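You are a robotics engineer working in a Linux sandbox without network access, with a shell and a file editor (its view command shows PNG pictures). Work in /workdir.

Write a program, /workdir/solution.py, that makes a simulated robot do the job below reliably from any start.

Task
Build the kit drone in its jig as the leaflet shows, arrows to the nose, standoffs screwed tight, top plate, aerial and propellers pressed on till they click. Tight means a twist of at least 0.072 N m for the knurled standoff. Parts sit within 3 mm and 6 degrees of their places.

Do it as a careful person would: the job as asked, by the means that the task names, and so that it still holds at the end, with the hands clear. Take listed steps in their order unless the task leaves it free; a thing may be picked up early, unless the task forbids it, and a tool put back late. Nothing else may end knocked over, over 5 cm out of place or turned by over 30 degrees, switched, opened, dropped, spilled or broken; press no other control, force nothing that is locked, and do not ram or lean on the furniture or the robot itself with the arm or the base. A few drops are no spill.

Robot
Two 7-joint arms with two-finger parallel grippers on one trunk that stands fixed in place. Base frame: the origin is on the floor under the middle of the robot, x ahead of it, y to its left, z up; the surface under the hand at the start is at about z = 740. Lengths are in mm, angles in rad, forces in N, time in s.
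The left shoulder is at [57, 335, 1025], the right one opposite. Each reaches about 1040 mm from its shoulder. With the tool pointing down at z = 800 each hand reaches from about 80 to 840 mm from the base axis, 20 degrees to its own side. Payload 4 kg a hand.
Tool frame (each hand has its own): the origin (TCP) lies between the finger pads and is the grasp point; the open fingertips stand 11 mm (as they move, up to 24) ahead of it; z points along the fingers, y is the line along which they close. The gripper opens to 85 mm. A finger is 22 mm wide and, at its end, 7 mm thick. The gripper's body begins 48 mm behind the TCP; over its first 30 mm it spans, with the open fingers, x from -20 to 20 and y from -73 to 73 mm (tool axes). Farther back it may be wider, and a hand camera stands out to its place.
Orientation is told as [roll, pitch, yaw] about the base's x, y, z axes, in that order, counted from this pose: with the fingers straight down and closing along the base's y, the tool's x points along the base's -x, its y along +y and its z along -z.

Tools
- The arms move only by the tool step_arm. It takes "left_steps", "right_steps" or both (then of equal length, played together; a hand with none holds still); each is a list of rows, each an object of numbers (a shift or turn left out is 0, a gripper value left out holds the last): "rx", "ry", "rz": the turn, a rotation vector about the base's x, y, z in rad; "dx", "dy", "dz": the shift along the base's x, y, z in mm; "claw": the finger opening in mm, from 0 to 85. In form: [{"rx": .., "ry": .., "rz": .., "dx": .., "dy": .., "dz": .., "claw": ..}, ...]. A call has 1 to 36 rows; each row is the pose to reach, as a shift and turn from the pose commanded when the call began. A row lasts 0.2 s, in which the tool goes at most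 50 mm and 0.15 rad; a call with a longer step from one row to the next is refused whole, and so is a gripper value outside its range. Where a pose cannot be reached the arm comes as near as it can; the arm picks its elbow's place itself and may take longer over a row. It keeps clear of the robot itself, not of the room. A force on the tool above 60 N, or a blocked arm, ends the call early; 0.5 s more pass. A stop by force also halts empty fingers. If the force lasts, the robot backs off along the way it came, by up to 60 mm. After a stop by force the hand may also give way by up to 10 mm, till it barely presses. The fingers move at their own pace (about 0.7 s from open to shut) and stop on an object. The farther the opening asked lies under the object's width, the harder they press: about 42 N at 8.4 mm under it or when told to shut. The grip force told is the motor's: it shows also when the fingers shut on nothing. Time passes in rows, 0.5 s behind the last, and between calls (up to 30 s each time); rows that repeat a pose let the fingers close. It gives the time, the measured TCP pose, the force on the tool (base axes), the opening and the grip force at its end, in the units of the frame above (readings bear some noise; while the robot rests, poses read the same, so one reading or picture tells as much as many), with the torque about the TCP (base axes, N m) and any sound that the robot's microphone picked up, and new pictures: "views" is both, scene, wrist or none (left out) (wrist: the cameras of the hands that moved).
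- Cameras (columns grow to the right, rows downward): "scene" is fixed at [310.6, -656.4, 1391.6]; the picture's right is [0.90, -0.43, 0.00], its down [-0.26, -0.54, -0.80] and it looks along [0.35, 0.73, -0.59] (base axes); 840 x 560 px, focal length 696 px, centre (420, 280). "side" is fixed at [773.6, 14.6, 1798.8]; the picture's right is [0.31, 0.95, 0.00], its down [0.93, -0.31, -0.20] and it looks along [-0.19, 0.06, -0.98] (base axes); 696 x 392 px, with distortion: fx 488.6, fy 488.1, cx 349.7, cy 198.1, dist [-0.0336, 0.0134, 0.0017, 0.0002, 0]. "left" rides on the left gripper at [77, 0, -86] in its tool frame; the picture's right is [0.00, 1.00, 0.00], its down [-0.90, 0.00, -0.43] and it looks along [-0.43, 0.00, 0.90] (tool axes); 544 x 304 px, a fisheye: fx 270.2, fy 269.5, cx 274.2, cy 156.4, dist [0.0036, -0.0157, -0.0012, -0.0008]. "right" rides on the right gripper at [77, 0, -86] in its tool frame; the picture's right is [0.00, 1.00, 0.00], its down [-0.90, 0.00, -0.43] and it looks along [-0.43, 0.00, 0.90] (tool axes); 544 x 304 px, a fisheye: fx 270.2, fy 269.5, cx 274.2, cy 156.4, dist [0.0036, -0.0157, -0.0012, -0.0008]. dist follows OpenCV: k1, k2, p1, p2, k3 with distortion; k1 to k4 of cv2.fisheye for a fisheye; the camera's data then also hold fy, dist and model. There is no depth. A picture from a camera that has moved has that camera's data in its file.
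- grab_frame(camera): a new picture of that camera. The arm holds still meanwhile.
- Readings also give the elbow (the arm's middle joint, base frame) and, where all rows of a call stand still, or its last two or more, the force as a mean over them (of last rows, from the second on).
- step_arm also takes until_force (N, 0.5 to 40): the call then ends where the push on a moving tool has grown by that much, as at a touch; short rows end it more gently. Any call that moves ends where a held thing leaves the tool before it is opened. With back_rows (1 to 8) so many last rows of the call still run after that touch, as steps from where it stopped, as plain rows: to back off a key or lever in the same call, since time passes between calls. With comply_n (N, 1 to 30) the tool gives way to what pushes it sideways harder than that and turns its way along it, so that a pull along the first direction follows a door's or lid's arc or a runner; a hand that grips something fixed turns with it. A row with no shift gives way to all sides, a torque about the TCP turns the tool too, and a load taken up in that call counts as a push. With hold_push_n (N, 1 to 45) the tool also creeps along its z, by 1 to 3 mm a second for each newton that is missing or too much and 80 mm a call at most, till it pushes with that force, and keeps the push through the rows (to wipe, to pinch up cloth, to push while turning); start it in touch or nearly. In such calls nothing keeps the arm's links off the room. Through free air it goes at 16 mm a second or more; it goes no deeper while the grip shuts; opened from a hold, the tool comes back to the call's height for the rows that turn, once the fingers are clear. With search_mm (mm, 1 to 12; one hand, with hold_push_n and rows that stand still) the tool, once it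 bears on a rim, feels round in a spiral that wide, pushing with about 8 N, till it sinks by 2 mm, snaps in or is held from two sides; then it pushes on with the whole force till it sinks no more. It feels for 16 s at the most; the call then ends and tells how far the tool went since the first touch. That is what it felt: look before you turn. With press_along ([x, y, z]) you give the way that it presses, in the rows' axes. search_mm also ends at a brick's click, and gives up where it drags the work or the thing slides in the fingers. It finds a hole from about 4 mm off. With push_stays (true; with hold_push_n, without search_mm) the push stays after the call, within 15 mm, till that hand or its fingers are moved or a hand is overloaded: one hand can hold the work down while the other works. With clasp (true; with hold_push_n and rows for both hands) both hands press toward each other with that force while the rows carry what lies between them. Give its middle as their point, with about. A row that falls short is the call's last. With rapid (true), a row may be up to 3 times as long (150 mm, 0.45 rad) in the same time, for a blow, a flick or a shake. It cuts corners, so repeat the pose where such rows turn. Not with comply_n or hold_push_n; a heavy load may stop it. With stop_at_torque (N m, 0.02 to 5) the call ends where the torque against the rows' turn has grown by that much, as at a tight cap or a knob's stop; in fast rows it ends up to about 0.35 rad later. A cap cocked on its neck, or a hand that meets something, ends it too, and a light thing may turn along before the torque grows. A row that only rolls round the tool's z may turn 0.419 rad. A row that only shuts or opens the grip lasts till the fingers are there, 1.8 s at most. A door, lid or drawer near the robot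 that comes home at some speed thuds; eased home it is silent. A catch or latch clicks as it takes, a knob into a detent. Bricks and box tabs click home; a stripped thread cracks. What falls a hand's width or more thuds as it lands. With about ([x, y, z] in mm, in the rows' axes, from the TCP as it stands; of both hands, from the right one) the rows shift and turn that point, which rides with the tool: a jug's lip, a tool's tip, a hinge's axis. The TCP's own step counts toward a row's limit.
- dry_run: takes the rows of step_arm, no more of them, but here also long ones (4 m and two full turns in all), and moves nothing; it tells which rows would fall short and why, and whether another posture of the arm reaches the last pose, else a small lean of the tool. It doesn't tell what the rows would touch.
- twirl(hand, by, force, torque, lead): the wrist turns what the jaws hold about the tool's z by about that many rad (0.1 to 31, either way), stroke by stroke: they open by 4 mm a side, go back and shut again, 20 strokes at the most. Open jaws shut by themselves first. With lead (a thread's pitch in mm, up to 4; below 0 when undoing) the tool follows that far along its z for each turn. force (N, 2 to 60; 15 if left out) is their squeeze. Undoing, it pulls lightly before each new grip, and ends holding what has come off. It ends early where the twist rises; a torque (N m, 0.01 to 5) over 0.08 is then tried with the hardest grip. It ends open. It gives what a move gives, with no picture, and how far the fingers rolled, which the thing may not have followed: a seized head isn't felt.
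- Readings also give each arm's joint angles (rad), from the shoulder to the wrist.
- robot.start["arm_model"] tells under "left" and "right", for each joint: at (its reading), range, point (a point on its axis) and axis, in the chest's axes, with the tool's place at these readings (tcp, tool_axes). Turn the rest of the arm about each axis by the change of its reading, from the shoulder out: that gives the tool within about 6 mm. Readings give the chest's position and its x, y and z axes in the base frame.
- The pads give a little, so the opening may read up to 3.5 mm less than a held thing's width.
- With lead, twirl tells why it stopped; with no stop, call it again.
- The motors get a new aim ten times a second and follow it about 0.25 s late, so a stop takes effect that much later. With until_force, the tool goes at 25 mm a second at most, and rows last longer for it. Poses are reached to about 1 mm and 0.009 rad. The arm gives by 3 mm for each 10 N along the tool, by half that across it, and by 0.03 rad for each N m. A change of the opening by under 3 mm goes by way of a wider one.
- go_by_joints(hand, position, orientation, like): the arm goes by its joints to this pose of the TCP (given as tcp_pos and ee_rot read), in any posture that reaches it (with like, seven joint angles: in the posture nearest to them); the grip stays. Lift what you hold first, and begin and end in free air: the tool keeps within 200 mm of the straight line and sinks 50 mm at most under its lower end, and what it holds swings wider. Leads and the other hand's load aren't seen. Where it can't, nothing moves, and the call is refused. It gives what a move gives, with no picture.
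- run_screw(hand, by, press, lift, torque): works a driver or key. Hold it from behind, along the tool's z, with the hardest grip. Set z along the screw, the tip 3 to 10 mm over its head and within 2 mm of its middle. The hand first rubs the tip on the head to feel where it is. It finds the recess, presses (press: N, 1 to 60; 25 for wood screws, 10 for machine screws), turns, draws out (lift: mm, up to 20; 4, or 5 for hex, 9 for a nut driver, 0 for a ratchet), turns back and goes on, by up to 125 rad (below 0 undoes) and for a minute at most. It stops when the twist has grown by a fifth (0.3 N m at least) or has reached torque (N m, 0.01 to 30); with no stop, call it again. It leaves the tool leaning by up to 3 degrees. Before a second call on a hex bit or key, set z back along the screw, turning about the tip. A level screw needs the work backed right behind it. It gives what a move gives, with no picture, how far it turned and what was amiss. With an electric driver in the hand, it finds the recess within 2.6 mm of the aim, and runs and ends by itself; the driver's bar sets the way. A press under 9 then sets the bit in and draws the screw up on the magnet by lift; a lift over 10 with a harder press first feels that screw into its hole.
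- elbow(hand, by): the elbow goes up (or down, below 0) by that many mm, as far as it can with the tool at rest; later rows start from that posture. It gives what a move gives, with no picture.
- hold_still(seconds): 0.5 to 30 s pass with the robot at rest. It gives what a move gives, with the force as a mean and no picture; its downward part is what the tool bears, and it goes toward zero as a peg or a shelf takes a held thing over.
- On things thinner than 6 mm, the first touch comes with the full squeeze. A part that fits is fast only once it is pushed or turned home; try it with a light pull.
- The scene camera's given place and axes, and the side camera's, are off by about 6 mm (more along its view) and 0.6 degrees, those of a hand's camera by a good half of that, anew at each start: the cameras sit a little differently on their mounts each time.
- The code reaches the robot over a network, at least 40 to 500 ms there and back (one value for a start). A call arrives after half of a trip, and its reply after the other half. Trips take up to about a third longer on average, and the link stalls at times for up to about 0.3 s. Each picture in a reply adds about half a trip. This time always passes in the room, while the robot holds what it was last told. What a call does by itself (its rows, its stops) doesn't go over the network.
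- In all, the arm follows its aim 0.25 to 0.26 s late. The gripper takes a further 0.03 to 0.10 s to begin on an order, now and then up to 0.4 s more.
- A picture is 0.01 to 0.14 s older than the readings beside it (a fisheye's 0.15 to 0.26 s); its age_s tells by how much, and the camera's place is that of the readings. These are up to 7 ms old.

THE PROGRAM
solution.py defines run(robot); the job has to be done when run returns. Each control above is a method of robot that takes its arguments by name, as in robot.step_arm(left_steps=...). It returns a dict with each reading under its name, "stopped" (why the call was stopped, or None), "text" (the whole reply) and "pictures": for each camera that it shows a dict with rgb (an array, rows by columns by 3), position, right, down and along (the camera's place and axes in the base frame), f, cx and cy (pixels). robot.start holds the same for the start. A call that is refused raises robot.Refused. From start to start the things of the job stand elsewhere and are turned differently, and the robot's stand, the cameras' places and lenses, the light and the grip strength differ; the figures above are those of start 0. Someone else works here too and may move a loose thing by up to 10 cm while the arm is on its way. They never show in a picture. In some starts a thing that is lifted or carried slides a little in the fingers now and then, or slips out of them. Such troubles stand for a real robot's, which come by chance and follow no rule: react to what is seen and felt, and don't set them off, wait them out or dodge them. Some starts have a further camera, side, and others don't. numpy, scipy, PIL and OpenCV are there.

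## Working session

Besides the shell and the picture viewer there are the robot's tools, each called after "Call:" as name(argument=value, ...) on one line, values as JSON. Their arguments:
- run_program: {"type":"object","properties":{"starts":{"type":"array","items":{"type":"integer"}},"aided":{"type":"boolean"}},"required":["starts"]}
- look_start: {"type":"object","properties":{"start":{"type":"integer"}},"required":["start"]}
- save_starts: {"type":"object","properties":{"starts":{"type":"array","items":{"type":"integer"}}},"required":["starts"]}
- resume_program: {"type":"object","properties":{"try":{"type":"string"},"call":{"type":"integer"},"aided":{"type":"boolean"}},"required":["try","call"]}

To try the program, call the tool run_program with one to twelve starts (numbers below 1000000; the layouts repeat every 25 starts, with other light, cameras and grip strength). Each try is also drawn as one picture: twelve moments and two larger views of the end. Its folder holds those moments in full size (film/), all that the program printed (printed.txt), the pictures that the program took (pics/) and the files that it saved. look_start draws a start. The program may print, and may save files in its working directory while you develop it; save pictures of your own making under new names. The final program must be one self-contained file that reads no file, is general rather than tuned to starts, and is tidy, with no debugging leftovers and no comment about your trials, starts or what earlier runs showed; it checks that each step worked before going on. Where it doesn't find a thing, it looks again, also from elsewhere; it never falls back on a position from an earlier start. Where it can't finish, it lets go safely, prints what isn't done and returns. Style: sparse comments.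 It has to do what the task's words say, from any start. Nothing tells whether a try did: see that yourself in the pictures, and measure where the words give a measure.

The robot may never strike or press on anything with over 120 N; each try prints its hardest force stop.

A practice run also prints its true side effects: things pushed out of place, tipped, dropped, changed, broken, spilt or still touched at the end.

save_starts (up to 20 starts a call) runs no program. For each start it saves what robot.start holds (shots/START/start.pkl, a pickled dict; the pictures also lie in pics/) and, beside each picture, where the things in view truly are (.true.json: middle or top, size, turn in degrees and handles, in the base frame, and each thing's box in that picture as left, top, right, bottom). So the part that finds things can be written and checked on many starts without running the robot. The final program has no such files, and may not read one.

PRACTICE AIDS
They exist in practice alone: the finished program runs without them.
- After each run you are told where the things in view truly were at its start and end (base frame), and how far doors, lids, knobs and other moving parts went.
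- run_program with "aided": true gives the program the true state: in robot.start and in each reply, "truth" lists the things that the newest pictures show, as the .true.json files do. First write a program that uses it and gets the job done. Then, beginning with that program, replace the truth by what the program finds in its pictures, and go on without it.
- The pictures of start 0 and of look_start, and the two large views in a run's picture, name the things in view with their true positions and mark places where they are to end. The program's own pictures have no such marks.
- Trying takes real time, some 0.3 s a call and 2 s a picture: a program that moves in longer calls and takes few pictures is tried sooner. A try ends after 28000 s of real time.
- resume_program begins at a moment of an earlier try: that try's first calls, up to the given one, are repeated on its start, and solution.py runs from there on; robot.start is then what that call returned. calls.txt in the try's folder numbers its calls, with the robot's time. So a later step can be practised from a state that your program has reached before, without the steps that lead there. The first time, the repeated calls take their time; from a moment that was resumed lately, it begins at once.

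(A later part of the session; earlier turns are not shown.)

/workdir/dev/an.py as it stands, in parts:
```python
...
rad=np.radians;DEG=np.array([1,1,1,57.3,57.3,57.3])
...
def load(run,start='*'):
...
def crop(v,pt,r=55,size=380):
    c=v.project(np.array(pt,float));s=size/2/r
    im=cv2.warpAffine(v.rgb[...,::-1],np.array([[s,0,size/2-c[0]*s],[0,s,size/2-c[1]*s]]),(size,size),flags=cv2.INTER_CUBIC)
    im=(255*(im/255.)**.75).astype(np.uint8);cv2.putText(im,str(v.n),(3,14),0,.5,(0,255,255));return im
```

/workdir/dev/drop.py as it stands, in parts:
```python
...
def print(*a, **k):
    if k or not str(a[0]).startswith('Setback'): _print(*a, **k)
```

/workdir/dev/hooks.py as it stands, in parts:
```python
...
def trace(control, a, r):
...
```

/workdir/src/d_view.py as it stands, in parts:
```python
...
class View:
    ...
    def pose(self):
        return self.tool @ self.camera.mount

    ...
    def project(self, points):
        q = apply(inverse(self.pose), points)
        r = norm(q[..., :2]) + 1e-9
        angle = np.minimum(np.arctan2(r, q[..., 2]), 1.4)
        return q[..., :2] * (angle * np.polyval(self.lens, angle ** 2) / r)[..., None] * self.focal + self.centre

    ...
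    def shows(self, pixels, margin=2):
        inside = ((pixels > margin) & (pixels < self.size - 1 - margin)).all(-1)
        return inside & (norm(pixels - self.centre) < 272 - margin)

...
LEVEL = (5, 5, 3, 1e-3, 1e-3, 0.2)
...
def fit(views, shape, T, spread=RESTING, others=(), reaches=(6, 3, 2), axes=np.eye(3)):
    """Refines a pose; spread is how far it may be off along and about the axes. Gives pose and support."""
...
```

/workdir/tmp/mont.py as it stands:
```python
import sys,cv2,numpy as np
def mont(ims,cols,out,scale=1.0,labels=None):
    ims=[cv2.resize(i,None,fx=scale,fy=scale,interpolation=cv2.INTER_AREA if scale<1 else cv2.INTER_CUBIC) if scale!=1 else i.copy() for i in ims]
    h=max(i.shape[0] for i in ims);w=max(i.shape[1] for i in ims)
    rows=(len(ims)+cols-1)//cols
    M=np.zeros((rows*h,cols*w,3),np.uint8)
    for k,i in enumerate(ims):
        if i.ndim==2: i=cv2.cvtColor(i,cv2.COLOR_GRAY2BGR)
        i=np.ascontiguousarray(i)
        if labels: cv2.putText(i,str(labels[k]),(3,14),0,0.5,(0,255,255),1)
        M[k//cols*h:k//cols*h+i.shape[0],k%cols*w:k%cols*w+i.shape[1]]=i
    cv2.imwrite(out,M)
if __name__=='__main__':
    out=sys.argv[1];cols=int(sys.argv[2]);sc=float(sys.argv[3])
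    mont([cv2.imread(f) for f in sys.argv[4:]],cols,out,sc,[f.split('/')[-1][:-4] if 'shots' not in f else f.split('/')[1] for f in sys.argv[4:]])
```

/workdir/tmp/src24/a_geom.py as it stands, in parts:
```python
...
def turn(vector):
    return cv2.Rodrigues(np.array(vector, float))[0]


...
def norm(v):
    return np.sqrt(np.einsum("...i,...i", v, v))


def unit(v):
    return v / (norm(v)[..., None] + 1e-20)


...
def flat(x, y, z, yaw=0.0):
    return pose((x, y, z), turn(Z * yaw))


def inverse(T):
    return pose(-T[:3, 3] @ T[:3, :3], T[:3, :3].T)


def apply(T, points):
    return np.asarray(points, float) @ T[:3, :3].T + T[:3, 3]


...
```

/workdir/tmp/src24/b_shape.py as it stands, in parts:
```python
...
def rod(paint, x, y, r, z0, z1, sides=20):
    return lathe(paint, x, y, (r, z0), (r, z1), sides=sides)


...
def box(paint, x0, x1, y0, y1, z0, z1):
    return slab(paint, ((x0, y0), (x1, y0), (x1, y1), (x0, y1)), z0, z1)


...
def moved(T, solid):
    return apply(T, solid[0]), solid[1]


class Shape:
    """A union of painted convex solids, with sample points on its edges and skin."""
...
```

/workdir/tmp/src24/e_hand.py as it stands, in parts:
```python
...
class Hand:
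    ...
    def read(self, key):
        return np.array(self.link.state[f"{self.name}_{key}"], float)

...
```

```bash
cd /workdir && cat > tmp/c1.py <<'E'
exec(open('dev/an.py').read())
ims=[];ns=[]
for s,a,b in ((301,732,830),(311,1034,1235),(315,828,880)):
    V=load(26,s)
    for n,v in V.items():
        if a<n<b:
            t=[t for t in v.p['truth'] or [] if 'camera' in t['name']]
            if t:
                t=t[0]
                c=np.array(t['centre'],float)
                if norm(v.eye-c)<220 and v.shows(v.project(c),20):
                    print(s,n,{k:x for k,x in t.items() if k not in('box','name')})
                    ims.append(crop(v,c,36,200));ns.append(n)
print(len(ims))
mont(ims[:48],8,'tmp/a.png',1,ns[:48])
E
python3 tmp/c1.py | cut -c1-200
```

```text
301 736 {'centre': [806.0, 222.0, 749.0], 'size': [19.0, 27.0, 19.0], 'yaw': -174.0, 'tilt': 0, 'foot_top_z': [740.0, 759.0]}
301 739 {'centre': [806.0, 222.0, 749.0], 'size': [19.0, 27.0, 19.0], 'yaw': -174.0, 'tilt': 0, 'foot_top_z': [740.0, 759.0]}
301 742 {'centre': [806.0, 222.0, 749.0], 'size': [19.0, 27.0, 19.0], 'yaw': -174.0, 'tilt': 0, 'foot_top_z': [740.0, 759.0]}
301 746 {'centre': [805.0, 223.0, 750.0], 'size': [19.0, 27.0, 19.0], 'yaw': -173.0, 'tilt': 0, 'foot_top_z': [740.0, 759.0]}
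301 754 {'centre': [595.0, 105.0, 749.0], 'size': [19.0, 27.0, 19.0], 'yaw': -179.0, 'tilt': 0, 'foot_top_z': [740.0, 759.0]}
301 757 {'centre': [595.0, 105.0, 749.0], 'size': [19.0, 27.0, 19.0], 'yaw': -179.0, 'tilt': 0, 'foot_top_z': [740.0, 759.0]}
301 760 {'centre': [595.0, 105.0, 749.0], 'size': [19.0, 27.0, 19.0], 'yaw': -179.0, 'tilt': 0, 'foot_top_z': [740.0, 759.0]}
301 764 {'centre': [595.0, 105.0, 749.0], 'size': [19.0, 27.0, 19.0], 'yaw': -179.0, 'tilt': 0, 'foot_top_z': [740.0, 759.0]}
301 773 {'centre': [603.0, 53.0, 749.0], 'size': [19.0, 27.0, 19.0], 'yaw': 31.0, 'tilt': 90, 'foot_top_z': [740.0, 759.0]}
301 776 {'centre': [603.0, 53.0, 749.0], 'size': [19.0, 27.0, 19.0], 'yaw': 31.0, 'tilt': 90, 'foot_top_z': [740.0, 759.0]}
301 779 {'centre': [603.0, 53.0, 749.0], 'size': [19.0, 27.0, 19.0], 'yaw': 31.0, 'tilt': 90, 'foot_top_z': [740.0, 759.0]}
301 788 {'centre': [603.0, 53.0, 749.0], 'size': [19.0, 27.0, 19.0], 'yaw': 31.0, 'tilt': 90, 'foot_top_z': [740.0, 759.0]}
301 791 {'centre': [603.0, 53.0, 749.0], 'size': [19.0, 27.0, 19.0], 'yaw': 31.0, 'tilt': 90, 'foot_top_z': [740.0, 759.0]}
301 794 {'centre': [603.0, 53.0, 749.0], 'size': [19.0, 27.0, 19.0], 'yaw': 31.0, 'tilt': 90, 'foot_top_z': [740.0, 759.0]}
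301 798 {'centre': [602.0, 53.0, 749.0], 'size': [19.0, 27.0, 19.0], 'yaw': 122.0, 'tilt': 90, 'foot_top_z': [740.0, 759.0]}
301 802 {'centre': [501.0, -80.0, 784.0], 'size': [19.0, 27.0, 19.0], 'yaw': 76.0, 'tilt': 90, 'foot_top_z': [774.0, 793.0]}
301 807 {'centre': [502.0, -81.0, 780.0], 'size': [19.0, 27.0, 19.0], 'yaw': 104.0, 'tilt': 90, 'foot_top_z': [770.0, 789.0]}
301 814 {'centre': [502.0, -81.0, 763.0], 'size': [19.0, 27.0, 19.0], 'yaw': 1.0, 'tilt': 90, 'foot_top_z': [753.0, 772.0]}
301 817 {'centre': [502.0, -81.0, 763.0], 'size': [19.0, 27.0, 19.0], 'yaw': 1.0, 'tilt': 90, 'foot_top_z': [753.0, 772.0]}
311 1037 {'centre': [690.0, 312.0, 749.0], 'size': [19.0, 27.0, 19.0], 'yaw': -158.0, 'tilt': 0, 'foot_top_z': [740.0, 759.0]}
311 1040 {'centre': [690.0, 312.0, 749.0], 'size': [19.0, 27.0, 19.0], 'yaw': -158.0, 'tilt': 0, 'foot_top_z': [740.0, 759.0]}
311 1043 {'centre': [690.0, 312.0, 749.0], 'size': [19.0, 27.0, 19.0], 'yaw': -158.0, 'tilt': 0, 'foot_top_z': [740.0, 759.0]}
311 1047 {'centre': [690.0, 313.0, 750.0], 'size': [19.0, 27.0, 19.0], 'yaw': -158.0, 'tilt': 0, 'foot_top_z': [740.0, 759.0]}
311 1055 {'centre': [634.0, 226.0, 749.0], 'size': [19.0, 27.0, 19.0], 'yaw': -141.0, 'tilt': 0, 'foot_top_z': [740.0, 759.0]}
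311 1058 {'centre': [634.0, 226.0, 749.0], 'size': [19.0, 27.0, 19.0], 'yaw': -141.0, 'tilt': 0, 'foot_top_z': [740.0, 759.0]}
311 1061 {'centre': [634.0, 226.0, 749.0], 'size': [19.0, 27.0, 19.0], 'yaw': -141.0, 'tilt': 0, 'foot_top_z': [740.0, 759.0]}
311 1064 {'centre': [634.0, 226.0, 749.0], 'size': [19.0, 27.0, 19.0], 'yaw': -141.0, 'tilt': 0, 'foot_top_z': [740.0, 759.0]}
311 1068 {'centre': [634.0, 226.0, 749.0], 'size': [19.0, 27.0, 19.0], 'yaw': -141.0, 'tilt': 0, 'foot_top_z': [740.0, 759.0]}
311 1077 {'centre': [495.0, 205.0, 753.0], 'size': [19.0, 27.0, 19.0], 'yaw': 150.0, 'tilt': 90, 'foot_top_z': [740.0, 767.0]}
311 1080 {'centre': [495.0, 205.0, 753.0], 'size': [19.0, 27.0, 19.0], 'yaw': 150.0, 'tilt': 90, 'foot_top_z': [740.0, 767.0]}
311 1083 {'centre': [495.0, 205.0, 753.0], 'size': [19.0, 27.0, 19.0], 'yaw': 150.0, 'tilt': 90, 'foot_top_z': [740.0, 767.0]}
311 1087 {'centre': [495.0, 205.0, 753.0], 'size': [19.0, 27.0, 19.0], 'yaw': 150.0, 'tilt': 90, 'foot_top_z': [740.0, 767.0]}
311 1095 {'centre': [495.0, 206.0, 749.0], 'size': [19.0, 27.0, 19.0], 'yaw': 150.0, 'tilt': 180, 'foot_top_z': [740.0, 759.0]}
311 1098 {'centre': [495.0, 206.0, 749.0], 'size': [19.0, 27.0, 19.0], 'yaw': 150.0, 'tilt': 180, 'foot_top_z': [740.0, 759.0]}
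311 1101 {'centre': [495.0, 206.0, 749.0], 'size': [19.0, 27.0, 19.0], 'yaw': 150.0, 'tilt': 180, 'foot_top_z': [740.0, 759.0]}
311 1105 {'centre': [495.0, 207.0, 749.0], 'size': [19.0, 27.0, 19.0], 'yaw': 150.0, 'tilt': 180, 'foot_top_z': [740.0, 759.0]}
311 1113 {'centre': [504.0, 225.0, 749.0], 'size': [19.0, 27.0, 19.0], 'yaw': -6.0, 'tilt': 0, 'foot_top_z': [740.0, 759.0]}
311 1116 {'centre': [504.0, 225.0, 749.0], 'size': [19.0, 27.0, 19.0], 'yaw': -6.0, 'tilt': 0, 'foot_top_z': [740.0, 759.0]}
311 1119 {'centre': [504.0, 225.0, 749.0], 'size': [19.0, 27.0, 19.0], 'yaw': -6.0, 'tilt': 0, 'foot_top_z': [740.0, 759.0]}
311 1123 {'centre': [504.0, 225.0, 750.0], 'size': [19.0, 27.0, 19.0], 'yaw': -6.0, 'tilt': 0, 'foot_top_z': [740.0, 759.0]}
311 1203 {'centre': [581.0, 235.0, 749.0], 'size': [19.0, 27.0, 19.0], 'yaw': -178.0, 'tilt': 180, 'foot_top_z': [740.0, 759.0]}
311 1206 {'centre': [581.0, 235.0, 749.0], 'size': [19.0, 27.0, 19.0], 'yaw': -178.0, 'tilt': 180, 'foot_top_z': [740.0, 759.0]}
311 1209 {'centre': [581.0, 235.0, 749.0], 'size': [19.0, 27.0, 19.0], 'yaw': -178.0, 'tilt': 180, 'foot_top_z': [740.0, 759.0]}
311 1213 {'centre': [580.0, 235.0, 750.0], 'size': [19.0, 27.0, 19.0], 'yaw': -176.0, 'tilt': 180, 'foot_top_z': [740.0, 759.0]}
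311 1217 {'centre': [501.0, 19.0, 783.0], 'size': [19.0, 27.0, 19.0], 'yaw': 91.0, 'tilt': 180, 'foot_top_z': [773.0, 792.0]}
311 1224 {'centre': [501.0, 20.0, 764.0], 'size': [19.0, 27.0, 19.0], 'yaw': 90.0, 'tilt': 175, 'foot_top_z': [753.0, 774.0]}
311 1227 {'centre': [501.0, 20.0, 764.0], 'size': [19.0, 27.0, 19.0], 'yaw': 90.0, 'tilt': 175, 'foot_top_z': [753.0, 774.0]}
315 832 {'centre': [684.0, 119.0, 749.0], 'size': [19.0, 27.0, 19.0], 'yaw': -9.0, 'tilt': 0, 'foot_top_z': [740.0, 759.0]}
315 835 {'centre': [684.0, 119.0, 749.0], 'size': [19.0, 27.0, 19.0], 'yaw': -9.0, 'tilt': 0, 'foot_top_z': [740.0, 759.0]}
315 838 {'centre': [684.0, 119.0, 749.0], 'size': [19.0, 27.0, 19.0], 'yaw': -9.0, 'tilt': 0, 'foot_top_z': [740.0, 759.0]}
315 842 {'centre': [683.0, 120.0, 750.0], 'size': [19.0, 27.0, 19.0], 'yaw': -9.0, 'tilt': 0, 'foot_top_z': [740.0, 759.0]}
315 850 {'centre': [615.0, 13.0, 749.0], 'size': [19.0, 27.0, 19.0], 'yaw': 70.0, 'tilt': 180, 'foot_top_z': [740.0, 759.0]}
315 853 {'centre': [615.0, 13.0, 749.0], 'size': [19.0, 27.0, 19.0], 'yaw': 70.0, 'tilt': 180, 'foot_top_z': [740.0, 759.0]}
315 856 {'centre': [615.0, 13.0, 749.0], 'size': [19.0, 27.0, 19.0], 'yaw': 70.0, 'tilt': 180, 'foot_top_z': [740.0, 759.0]}
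315 860 {'centre': [615.0, 13.0, 750.0], 'size': [19.0, 27.0, 19.0], 'yaw': 71.0, 'tilt': 180, 'foot_top_z': [740.0, 759.0]}
315 864 {'centre': [500.0, -129.0, 782.0], 'size': [19.0, 27.0, 19.0], 'yaw': 90.0, 'tilt': 179, 'foot_top_z': [772.0, 792.0]}
315 872 {'centre': [502.0, -131.0, 764.0], 'size': [19.0, 27.0, 19.0], 'yaw': 90.0, 'tilt': 175, 'foot_top_z': [753.0, 774.0]}
315 875 {'centre': [502.0, -131.0, 764.0], 'size': [19.0, 27.0, 19.0], 'yaw': 90.0, 'tilt': 175, 'foot_top_z': [753.0, 774.0]}
58
```

View /workdir/tmp/a.png

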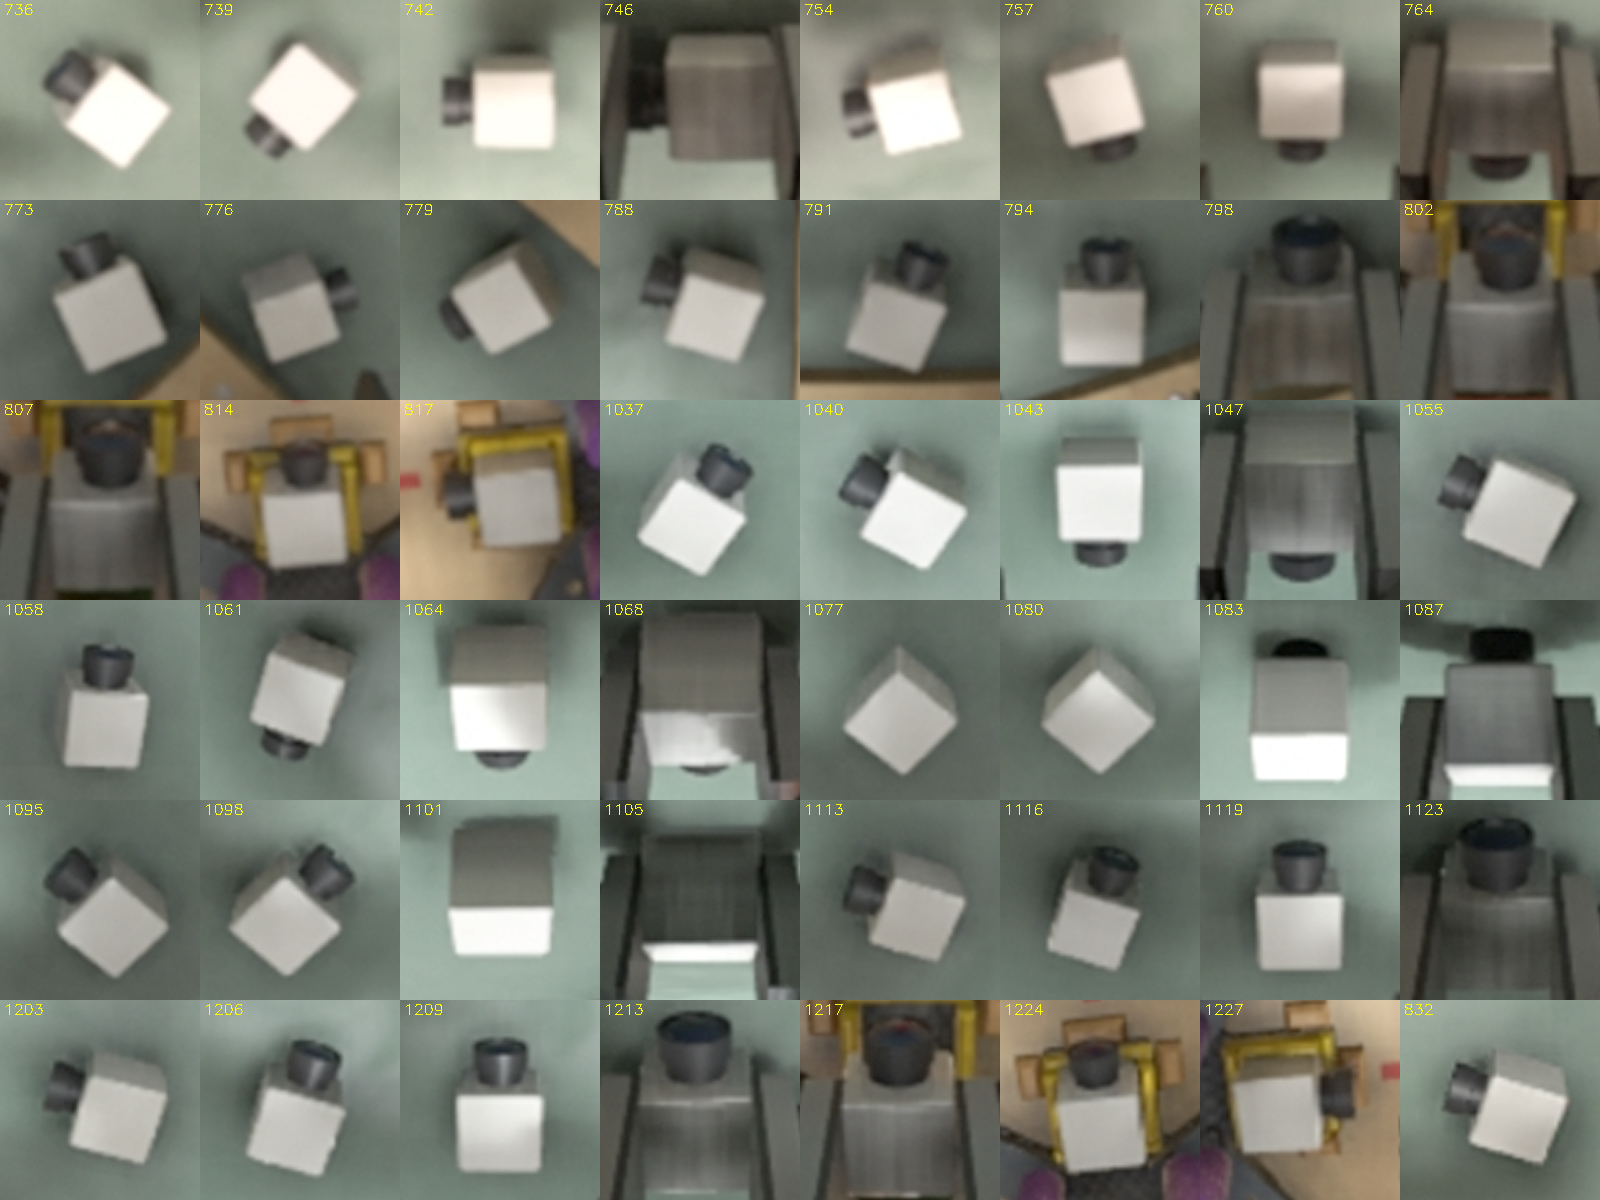

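```bash
cd /workdir && cat > tmp/c2.py <<'E'
exec(open('dev/an.py').read())
# gather groups of close views of the loose camera with its true state
G=[]
for d in sorted(glob.glob('runs/02[1-6]_start*')):
    run,s=int(d[5:8]),int(d.split('start')[1])
    if run==24: continue
    try: V=load(run,s)
    except Exception as e: continue
    n=0;spots=[]
    for l in open(d+'/trace.txt'):
        if l[0].isdigit(): n=int(l.split()[0])
        elif l.startswith('# spot camera True') and float(l.split()[4])>.55:
            import re
            m=re.match(r'.*?\[(.*?)\] yaw=(\S+) tilt=(\S+)',l);spots.append((n,np.array(m[1].split(),float),float(m[2]),float(m[3])))
    for n,at,yaw,tilt in spots:
        ns=[k for k in V if n-7<k<=n][-3:];vs=[V[k] for k in ns]
        t=[t for t in vs[-1].p['truth'] or [] if 'camera' in t['name']]
        if not t or t[0]['foot_top_z']!=[740,759]: continue
        for v in vs: v.p={'truth':t,'cal':v.p['cal']}
        G.append((run,s,vs,t[0],at,yaw,tilt))
pickle.dump(G,open('tmp/camviews.pkl','wb'));print(len(G))
E
python3 tmp/c2.py; cat > tmp/c3.py <<'E'
exec(open('dev/an.py').read())
G=pickle.load(open('tmp/camviews.pkl','rb'))
def lens(r=6.2,l=17.5,z=9.35): return moved(pose(Z*z,turn(Y*np.pi/2)),rod(BLACK,0,0,r,9,l))
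cube=box(WHITE,-9.25,9.25,-9.25,9.25,0,18.7)
CUBE,LENS,BOTH=Shape([cube]),Shape([lens()],.7),Shape([cube,lens()])
out=[]
for run,s,vs,t,at,yaw,tilt in G:
    c=np.array(t['centre'])
    best=max((fit(vs,BOTH,flat(*c[:2],739.9,a)@pose(X*-4)) for a in ([rad(yaw)] if tilt<5 else np.arange(0,6.2,.3))),key=lambda f:f[1])
    T=best[0]
    T,sc=fit(vs,CUBE,T,LEVEL,[(LENS,T)],(2,2))
    L,sl=fit(vs,LENS,T,(2,2,2,1e-3,1e-3,1e-3),[(CUBE,T)],(4,3,2,2))
    o=apply(inverse(T),L[:3,3])
    print(run,s,len(vs),t['tilt'],tilt,f'{sc:.2f} {sl:.2f} z={T[2,3]:.2f}',o,[np.round(unit(apply(inverse(T),v.eye)),1) for v in vs])
    out.append(T)
pickle.dump(out,open('tmp/camposes.pkl','wb'))
E
python3 tmp/c3.py | sed 's/array//g'
```

```text
38
21 102 3 0 0.0 0.73 0.75 z=739.83 [-0.01 -0.24  1.49] [([-0.3, -0.6,  0.8]), ([ 0.1, -0.4,  0.9]), ([0.4, 0. , 0.9])]
21 106 3 0 0.0 0.67 0.65 z=739.65 [-0.   -0.02  1.49] [([-0.8, -0.2,  0.6]), ([ 0.3, -0.3,  0.9]), ([0.3, 0.3, 0.9])]
21 108 3 0 0.0 0.75 0.81 z=740.23 [0.04 0.02 1.45] [([-0.2,  0.6,  0.8]), ([-0. , -0.4,  0.9]), ([-0.4,  0.1,  0.9])]
21 111 3 0 0.0 0.67 0.80 z=740.24 [ 0.02 -0.16  1.64] [([-0.7,  0.4,  0.6]), ([-0.1, -0.4,  0.9]), ([-0.4,  0.1,  0.9])]
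21 112 3 0 0.0 0.51 0.79 z=740.23 [-0.18 -0.11  1.34] [([-0.2,  0.9,  0.5]), ([-0.1, -0.4,  0.9]), ([-0.3,  0.2,  0.9])]
21 113 3 0 0.0 0.64 0.74 z=739.02 [-0.08 -0.08  1.55] [([0.9, 0.1, 0.4]), ([0.5, 0.2, 0.9]), ([-0.1, -0.4,  0.9])]
21 114 2 0 0.0 0.73 0.56 z=740.16 [ 0.21 -0.13  0.97] [([-0.5,  0.2,  0.9]), ([-0. ,  0.1,  1. ])]
21 114 3 0 0.0 0.74 0.56 z=740.16 [ 0.04 -0.19  1.22] [([ 0.1, -0. ,  1. ]), ([-0.5,  0.2,  0.9]), ([ 0. , -0.1,  1. ])]
21 114 2 0 0.0 0.77 0.68 z=740.00 [0.08 0.13 1.3 ] [([-0.5,  0.2,  0.8]), ([ 0. , -0.2,  1. ])]
21 118 3 0 0.0 0.63 0.79 z=739.51 [0.12 0.16 1.28] [([-0.8, -0.4,  0.5]), ([-0.1, -0.4,  0.9]), ([-0.4,  0.1,  0.9])]
23 106 3 0 0.0 0.59 0.83 z=739.74 [-0.01  0.06  1.72] [([-0.9,  0.1,  0.5]), ([-0.3,  0.2,  0.9]), ([-0.1, -0.4,  0.9])]
23 107 2 0 0.0 0.70 0.72 z=739.57 [ 0.27 -0.07  1.33] [([-0.1,  0.4,  0.9]), ([ 0.1, -0.1,  1. ])]
23 114 3 0 0.0 0.73 0.55 z=740.16 [ 0.16 -0.45  1.04] [([-0.3, -0.8,  0.5]), ([-0.5,  0.1,  0.9]), ([-0. , -0.3,  0.9])]
23 114 2 0 0.0 0.66 0.68 z=739.72 [-0.19 -0.1   1.26] [([ 0.3, -0.3,  0.9]), ([0.3, 0.3, 0.9])]
26 204 3 0 0.0 0.63 0.64 z=739.53 [-0.08  0.44  1.2 ] [([ 0.2, -0.5,  0.8]), ([ 0.4, -0.1,  0.9]), ([-0.1, -0.4,  0.9])]
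26 208 2 0 0.0 0.63 0.82 z=739.85 [-0.14 -0.14  1.87] [([-0.1, -0.4,  0.9]), ([-0.4,  0.2,  0.9])]
26 212 3 0 0.0 0.51 0.76 z=740.08 [-0.3  -0.25  1.53] [([-0.1,  0.9,  0.4]), ([-0.1,  0.4,  0.9]), ([-0.4, -0.1,  0.9])]
26 212 2 0 0.0 0.62 0.82 z=740.05 [0.14 0.04 1.37] [([-0.3, -0.2,  0.9]), ([-0.2,  0.3,  0.9])]
26 216 2 0 0.0 0.70 0.69 z=739.83 [-0.13  0.06  1.39] [([0.1, 0.4, 0.9]), ([ 0.4, -0.1,  0.9])]
26 216 2 0 0.0 0.73 0.76 z=739.72 [-0.07  0.18  1.1 ] [([ 0.4, -0.1,  0.9]), ([0.1, 0.4, 0.9])]
26 219 3 0 2.7 0.67 0.80 z=739.41 [-0.42  0.23  2.25] [([-0.9,  0. ,  0.4]), ([-0.1, -0.3,  1. ]), ([-0.5,  0.1,  0.9])]
26 219 2 0 0.0 0.69 0.71 z=739.72 [ 0.14 -0.07  1.48] [([ 0.1, -0.4,  0.9]), ([-0.4, -0.1,  0.9])]
26 301 2 0 0.0 0.73 0.75 z=739.82 [-0.22 -0.32  1.61] [([ 0.3, -0. ,  0.9]), ([-0.2,  0. ,  1. ])]
26 301 2 0 0.0 0.53 0.69 z=739.93 [-0.01  0.07  1.37] [([-0.1, -0.4,  0.9]), ([-0.4,  0.1,  0.9])]
26 301 3 90 0.0 0.63 0.64 z=739.40 [ 0.05 -1.55  0.22] [([-0.6,  0.3,  0.8]), ([ 0.1, -0.4,  0.9]), ([0.4, 0.1, 0.9])]
26 302 3 0 0.0 0.61 0.70 z=739.53 [0.2  0.37 1.34] [([-0.5, -0.6,  0.6]), ([-0.1, -0.4,  0.9]), ([-0.4,  0.1,  0.9])]
26 303 3 0 0.0 0.67 0.71 z=739.71 [-0.08  0.16  1.65] [([-0.8, -0.2,  0.6]), ([-0.1, -0.4,  0.9]), ([-0.4,  0.1,  0.9])]
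26 305 3 0 0.0 0.66 0.79 z=740.12 [ 0.15 -0.03  1.41] [([ 0.3, -0.7,  0.6]), ([-0.2,  0.4,  0.9]), ([-0.4, -0. ,  0.9])]
26 305 3 0 0.0 0.63 0.73 z=740.36 [0.04 0.14 1.54] [([0.3, 0.1, 1. ]), ([0.1, 0.4, 0.9]), ([ 0.4, -0.1,  0.9])]
26 309 3 0 0.0 0.58 0.58 z=739.78 [ 0.2  -0.13  2.13] [([ 0.5, -0.7,  0.4]), ([ 0.1, -0.4,  0.9]), ([0.4, 0.1, 0.9])]
26 309 3 0 0.0 0.71 0.77 z=739.72 [-0.07  0.12  1.91] [([-0.1,  0.2,  1. ]), ([-0. ,  0.4,  0.9]), ([-0.4, -0. ,  0.9])]
26 311 3 0 0.0 0.63 0.66 z=739.22 [-0.09 -0.2   1.78] [([-0.5,  0.6,  0.6]), ([0.3, 0.2, 0.9]), ([ 0.2, -0.3,  0.9])]
26 311 3 0 179.3 0.67 0.71 z=739.85 [-0.05  0.03  1.65] [([ 0.1, -0.2,  1. ]), ([0.3, 0.2, 0.9]), ([-0.4,  0.1,  0.9])]
26 311 2 180 179.6 0.68 0.69 z=739.85 [-0.07 -0.06 -1.03] [([ 0.3, -0.3,  0.9]), ([0.3, 0.3, 0.9])]
26 311 2 0 0.0 0.66 0.70 z=739.59 [-0.04 -0.43  1.4 ] [([ 0.2, -0.4,  0.9]), ([0.5, 0.1, 0.9])]
26 311 2 180 0.0 0.64 0.65 z=739.63 [ 0.23 -0.21 -0.97] [([ 0.1, -0.4,  0.9]), ([0.4, 0.1, 0.9])]
26 315 2 0 0.0 0.64 0.68 z=739.81 [ 0.1  -0.23  2.12] [([ 0.1, -0.4,  0.9]), ([0.4, 0.1, 0.9])]
26 315 2 180 0.0 0.71 0.76 z=739.51 [-0.13 -0.24 -0.58] [([-0.3,  0.1,  0.9]), ([ 0.1, -0.3,  0.9])]
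```

```bash
cd /workdir && ls runs/026_start303; cat runs/026_start303/printed.txt | head -30; grep -E '^# ' runs/026_start303/trace.txt | grep -E 'CHECK|SETB|DROP|GAVE' | cut -c1-150; cat > tmp/c4.py <<'E'
exec(open('dev/an.py').read())
V=load(26,int(sys.argv[1]));seen=[]
for n,v in V.items():
    for t in v.p['truth'] or []:
        if sys.argv[2] in t['name']:
            k=(t['name'],t['centre'],t['yaw'],t['tilt'])
            if not any(k[0]==o[0] and norm(np.subtract(k[1],o[1]))<2.5 and abs(k[2]-o[2])<4 for o in seen): seen.append(k);print(n,k,t['size'])
E
python3 tmp/c4.py 303 rib
```

```text
calls.txt
cp0.pkl
cp1.pkl
cp10.pkl
cp11.pkl
cp12.pkl
cp13.pkl
cp14.pkl
cp15.pkl
cp16.pkl
cp17.pkl
cp2.pkl
cp3.pkl
cp4.pkl
cp5.pkl
cp6.pkl
cp7.pkl
cp8.pkl
cp9.pkl
film
film.png
held.pkl
pics
printed.txt
solution.py
trace.txt
views.pkl
done 18 3634.4 3215 586
The drone is built.
# CHECKPOINT 0 call 98 t 176.6
# DROP bottom plate [764.72  19.27 875.95] yaw=43.1 tilt=42.1
# SETBACK the right hand did not get through (the held thing left the tool)
# CHECKPOINT 1 call 142 t 278.4
# CHECKPOINT 2 call 173 t 328.7
# DROP orange arm [ 575.7  -110.95  790.55] yaw=125.1 tilt=0.0
# SETBACK the orange arm slipped out of the fingers
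# SETBACK the orange arm did not come up
# CHECKPOINT 3 call 264 t 487.6
# DROP orange arm [600.66 -21.97 815.41] yaw=-101.6 tilt=0.1
# SETBACK the right hand did not get through (the held thing left the tool)
# CHECKPOINT 4 call 474 t 942.9
# CHECKPOINT 5 call 502 t 986.4
# DROP standoff [ 637.67 -206.32  789.14] yaw=4.4 tilt=0.2
# SETBACK the right hand did not get through (the held thing left the tool)
# SETBACK the standoff was not where it had been
# CHECKPOINT 6 call 583 t 1183.9
# SETBACK the standoff has moved
# DROP standoff [ 725.74 -278.06  843.83] yaw=1.4 tilt=0.1
# SETBACK the right hand did not get through (the held thing left the tool)
# SETBACK the standoff was not where it had been
# CHECKPOINT 7 call 733 t 1559.3
# SETBACK the standoff was not where it had been
# SETBACK the standoff was not where it had been
# SETBACK the standoff was not where it had been
# CHECKPOINT 8 call 887 t 1985.8
# CHECKPOINT 9 call 933 t 2131.2
# DROP motor board [618.92 -76.67 820.22] yaw=168.6 tilt=0.3
# SETBACK the left hand did not get through (the held thing left the tool)
# CHECKPOINT 10 call 986 t 2280.6
# DROP flight controller [588.41 -22.57 815.99] yaw=117.3 tilt=0.3
# SETBACK the right hand did not get through (the held thing left the tool)
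# SETBACK the flight controller was not where it had been
# CHECKPOINT 11 call 1053 t 2402.3
# CHECKPOINT 12 call 1080 t 2442.2
# DROP top plate [ 736.79 -191.62  822.87] yaw=-110.5 tilt=2.0
# SETBACK the right hand did not get through (the held thing left the tool)
# SETBACK the top plate has slid in the fingers
# CHECKPOINT 13 call 1167 t 2576.9
# DROP aerial [ 717.02 -233.49  816.43] yaw=12.3 tilt=0.2
# SETBACK the right hand did not get through (the held thing left the tool)
# SETBACK the aerial was not where it had been
# SETBACK a finger met something beside the aerial
# SETBACK a finger met something beside the aerial
# CHECKPOINT 14 call 1312 t 2895.8
# SETBACK the orange propeller has slid in the fingers
# CHECKPOINT 15 call 1364 t 2970.2
# DROP orange propeller [ 653.21 -255.45  815.85] yaw=115.1 tilt=0.3
# SETBACK the right hand did not get through (the held thing left the tool)
# CHECKPOINT 16 call 1522 t 3351.6
# DROP blue propeller [ 513.45 -196.7   814.78] yaw=47.9 tilt=0.1
# SETBACK the right hand did not get through (the held thing left the tool)
# CHECKPOINT 17 call 1593 t 3459.5
# DROP blue propeller [ 608.23 -110.97  826.76] yaw=90.3 tilt=3.6
# SETBACK the right hand did not get through (the held thing left the tool)
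```

View /workdir/runs/026_start303/film.png

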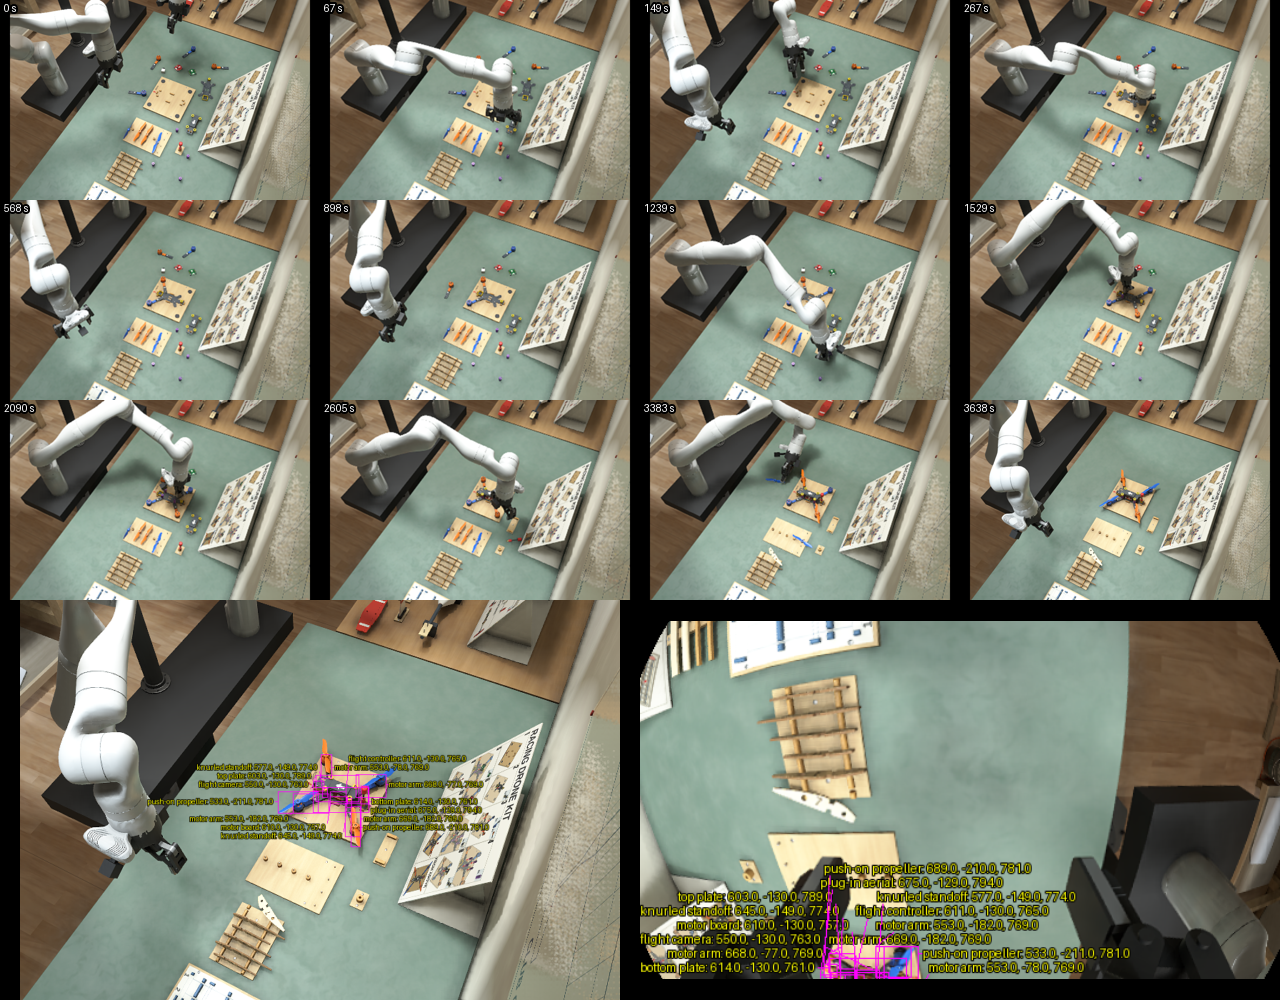

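```bash
cd /workdir && grep -E '^# ' runs/026_start303/trace.txt | awk '/CHECKPOINT 13/{f=1} /CHECKPOINT 16/{f=0} f' | cut -c1-130; cat > tmp/c5.py <<'E'
exec(open('dev/an.py').read())
run,s,a,b=map(int,sys.argv[1:5]);pt=np.array(sys.argv[5].split(','),float);r=float(sys.argv[6]);N=int(sys.argv[7]) if len(sys.argv)>7 else 24
V=load(run,s)
vs=[v for n,v in V.items() if a<=n<=b and v.shows(v.project(pt),15) and norm(v.eye-pt)<420]
vs=[vs[int(i)] for i in np.unique(np.linspace(0,len(vs)-1,N).round())]
cols=6 if len(vs)>12 else 4
mont([crop(v,pt,r*270/norm(v.eye-pt),1500//cols) for v in vs],cols,'tmp/a.png',1,[v.n for v in vs])
E
python3 tmp/c5.py 26 303 1167 1560 560,-440,760 130
```

```text
# CHECKPOINT 13 call 1167 t 2576.9
# plan aerial right 0.25 0.21 w=15.6
# spot aerial True 0.73 [ 770.83 -364.85  747.74] yaw=1.2 tilt=0.0 [ 0.2  -0.03  0.33]
# plan aerial right 0.25 0.21 w=15.6
# hover aerial 0.59 [-0.27  0.01  0.   -0.   -0.    1.12]
# taken aerial 0.49 15.6 15.8 1180
# DROP aerial [ 717.02 -233.49  816.43] yaw=12.3 tilt=0.2
# SETBACK the right hand did not get through (the held thing left the tool)
# plan aerial right 0.04 0.00 w=15.6
# spot aerial True 0.08 [ 717.94 -231.78  743.19] yaw=17.9 tilt=0.2 [ 0.93  1.71 -1.79]
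# spot aerial True 0.07 [ 717.81 -231.78  743.08] yaw=19.5 tilt=0.2 [ 0.8   1.71 -1.9 ]
# spot aerial False 0.66 [ 779.95 -309.98  748.27] yaw=25.1 tilt=90.4 [ 62.94 -76.49   3.29]
# SETBACK the aerial was not where it had been
# spot aerial True 0.66 [ 780.68 -311.44  741.65] yaw=35.8 tilt=82.4 [ 0.72 -1.46 -6.62]
# plan aerial right 7.45 5.77 w=15.6
# hover aerial 0.51 [-0.77  0.46 -0.02 -0.02  0.04 -0.41]
# SETBACK a finger met something beside the aerial
# stock blue propeller 0.86 [ 661.43 -380.76  745.68] yaw=89.9 tilt=0.0
# stock blue propeller 0.66 [ 515.9  -381.08  752.74] yaw=100.4 tilt=89.1
# stock orange propeller 0.59 [ 602.6  -369.85  755.69] yaw=90.4 tilt=0.0
# stock orange propeller 0.44 [ 567.59 -371.    749.48] yaw=92.8 tilt=38.9
# stock aerial 0.62 [ 780.64 -312.99  742.6 ] yaw=32.7 tilt=84.2
# spot aerial True 0.67 [ 781.55 -313.72  740.52] yaw=21.3 tilt=81.9 [ 0.91 -0.72 -2.08]
# plan aerial right 7.62 6.79 w=15.6
# hover aerial 0.66 [-0.5   0.92  0.01  0.01 -0.01 -1.5 ]
# SETBACK a finger met something beside the aerial
# spot aerial True 0.65 [ 779.61 -312.65  744.85] yaw=-138.6 tilt=86.3 [-1.94  1.07  4.32]
# plan aerial right 4.47 1.94 w=15.6
# hover aerial 0.55 [ 1.48 -0.55 -0.    0.   -0.    1.43]
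# taken aerial 0.45 15.6 15.5 1293
# hold aerial 0.69 False 1297
# sight 0.52 [-0.32 -0.26 -0.33  0.03  0.17 -0.34]
# peck aerial [0 0] [ 0.34 -0.57  4.61] [-0.5  0.1  0.3] thud
# inspect aerial 0.64 [-0.31 -0.3   0.26 -0.02 -0.02  1.35]
# CHECKPOINT 14 call 1312 t 2895.8
# plan orange propeller right 0.02 0.00 w=13.7
# spot orange propeller True 0.65 [ 602.7  -369.72  755.81] yaw=90.4 tilt=0.0 [0.1  0.12 0.12]
# plan orange propeller right 0.00 0.00 w=13.7
# hover orange propeller 0.61 [-0.06 -0.32 -0.01 -0.01 -0.01 -0.01]
# taken orange propeller 0.67 13.7 13.8 1325
# hold orange propeller 0.21 False 1329
# SETBACK the orange propeller has slid in the fingers
# plan orange propeller right 0.01 0.00 w=13.7
# spot orange propeller True 0.89 [410.23  29.15 739.56] yaw=143.4 tilt=0.1 [ 0.07 -0.08 -0.03]
# plan orange propeller right 0.02 0.00 w=13.7
# hover orange propeller 0.85 [-0.13  0.15  0.    0.   -0.   -0.02]
# taken orange propeller 0.75 13.7 14.1 1348
# hold orange propeller 0.82 False 1352
# sight 0.39 [ 0.04  0.51  0.06 -0.   -0.02 -1.37]
# peck orange propeller [0 0] [0.17 0.02 0.61] [0.4 0.1 0. ] snap
# inspect orange propeller 0.60 [ 0.13  0.16  0.33 -0.   -0.    0.29]
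# CHECKPOINT 15 call 1364 t 2970.2
# stock blue propeller 0.86 [ 661.61 -380.16  745.57] yaw=89.9 tilt=0.0
# stock blue propeller 0.65 [ 515.83 -381.27  752.38] yaw=100.5 tilt=89.0
# stock orange propeller 0.51 [ 564.59 -369.84  755.4 ] yaw=90.4 tilt=0.0
# plan orange propeller right 0.04 0.00 w=13.7
# spot orange propeller True 0.64 [ 564.54 -369.63  755.79] yaw=90.3 tilt=0.0 [-0.06  0.21  0.39]
# plan orange propeller right 0.03 0.00 w=13.7
# hover orange propeller 0.64 [ 0.03 -0.21 -0.01 -0.01 -0.01  0.1 ]
# taken orange propeller 0.65 13.7 14.0 1436
# DROP orange propeller [ 653.21 -255.45  815.85] yaw=115.1 tilt=0.3
# SETBACK the right hand did not get through (the held thing left the tool)
# plan orange propeller right 0.53 0.36 w=13.7
# spot orange propeller True 0.71 [ 638.98 -290.3   751.75] yaw=58.1 tilt=169.8 [-14.23 -34.84   6.77]
# plan orange propeller right 5.63 5.25 w=0
# hover orange propeller 0.84 [ 0.13  0.02  0.01  0.   -0.   -0.04]
# taken orange propeller 0.12 0.0 2.4 1454
# spot orange propeller True 0.74 [ 401.58 -105.38  747.8 ] yaw=62.7 tilt=96.5 [2.12 6.43 0.18]
# plan orange propeller left 2.71 2.28 w=0
# hover orange propeller 0.69 [-0.14  0.04 -0.   -0.   -0.   -0.24]
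# taken orange propeller 0.60 0.0 1.6 1481
# spot orange propeller True 0.88 [397.37 -19.7  739.62] yaw=155.8 tilt=0.0 [ 1.71  3.55 -3.37]
# plan orange propeller right 0.12 0.00 w=13.7
# hover orange propeller 0.87 [ 0.26 -0.16  0.    0.01  0.    0.07]
# taken orange propeller 0.77 13.7 14.1 1506
# hold orange propeller 0.93 False 1510
# sight 0.48 [-0.34 -0.5  -0.27 -0.01 -0.03 -1.37]
# peck orange propeller [0 0] [-0.01  0.19  0.29] [-0.2  0.2  0.8] snap
# inspect orange propeller 0.58 [-0.22 -0.32 -0.05  0.04 -0.    0.2 ]
```

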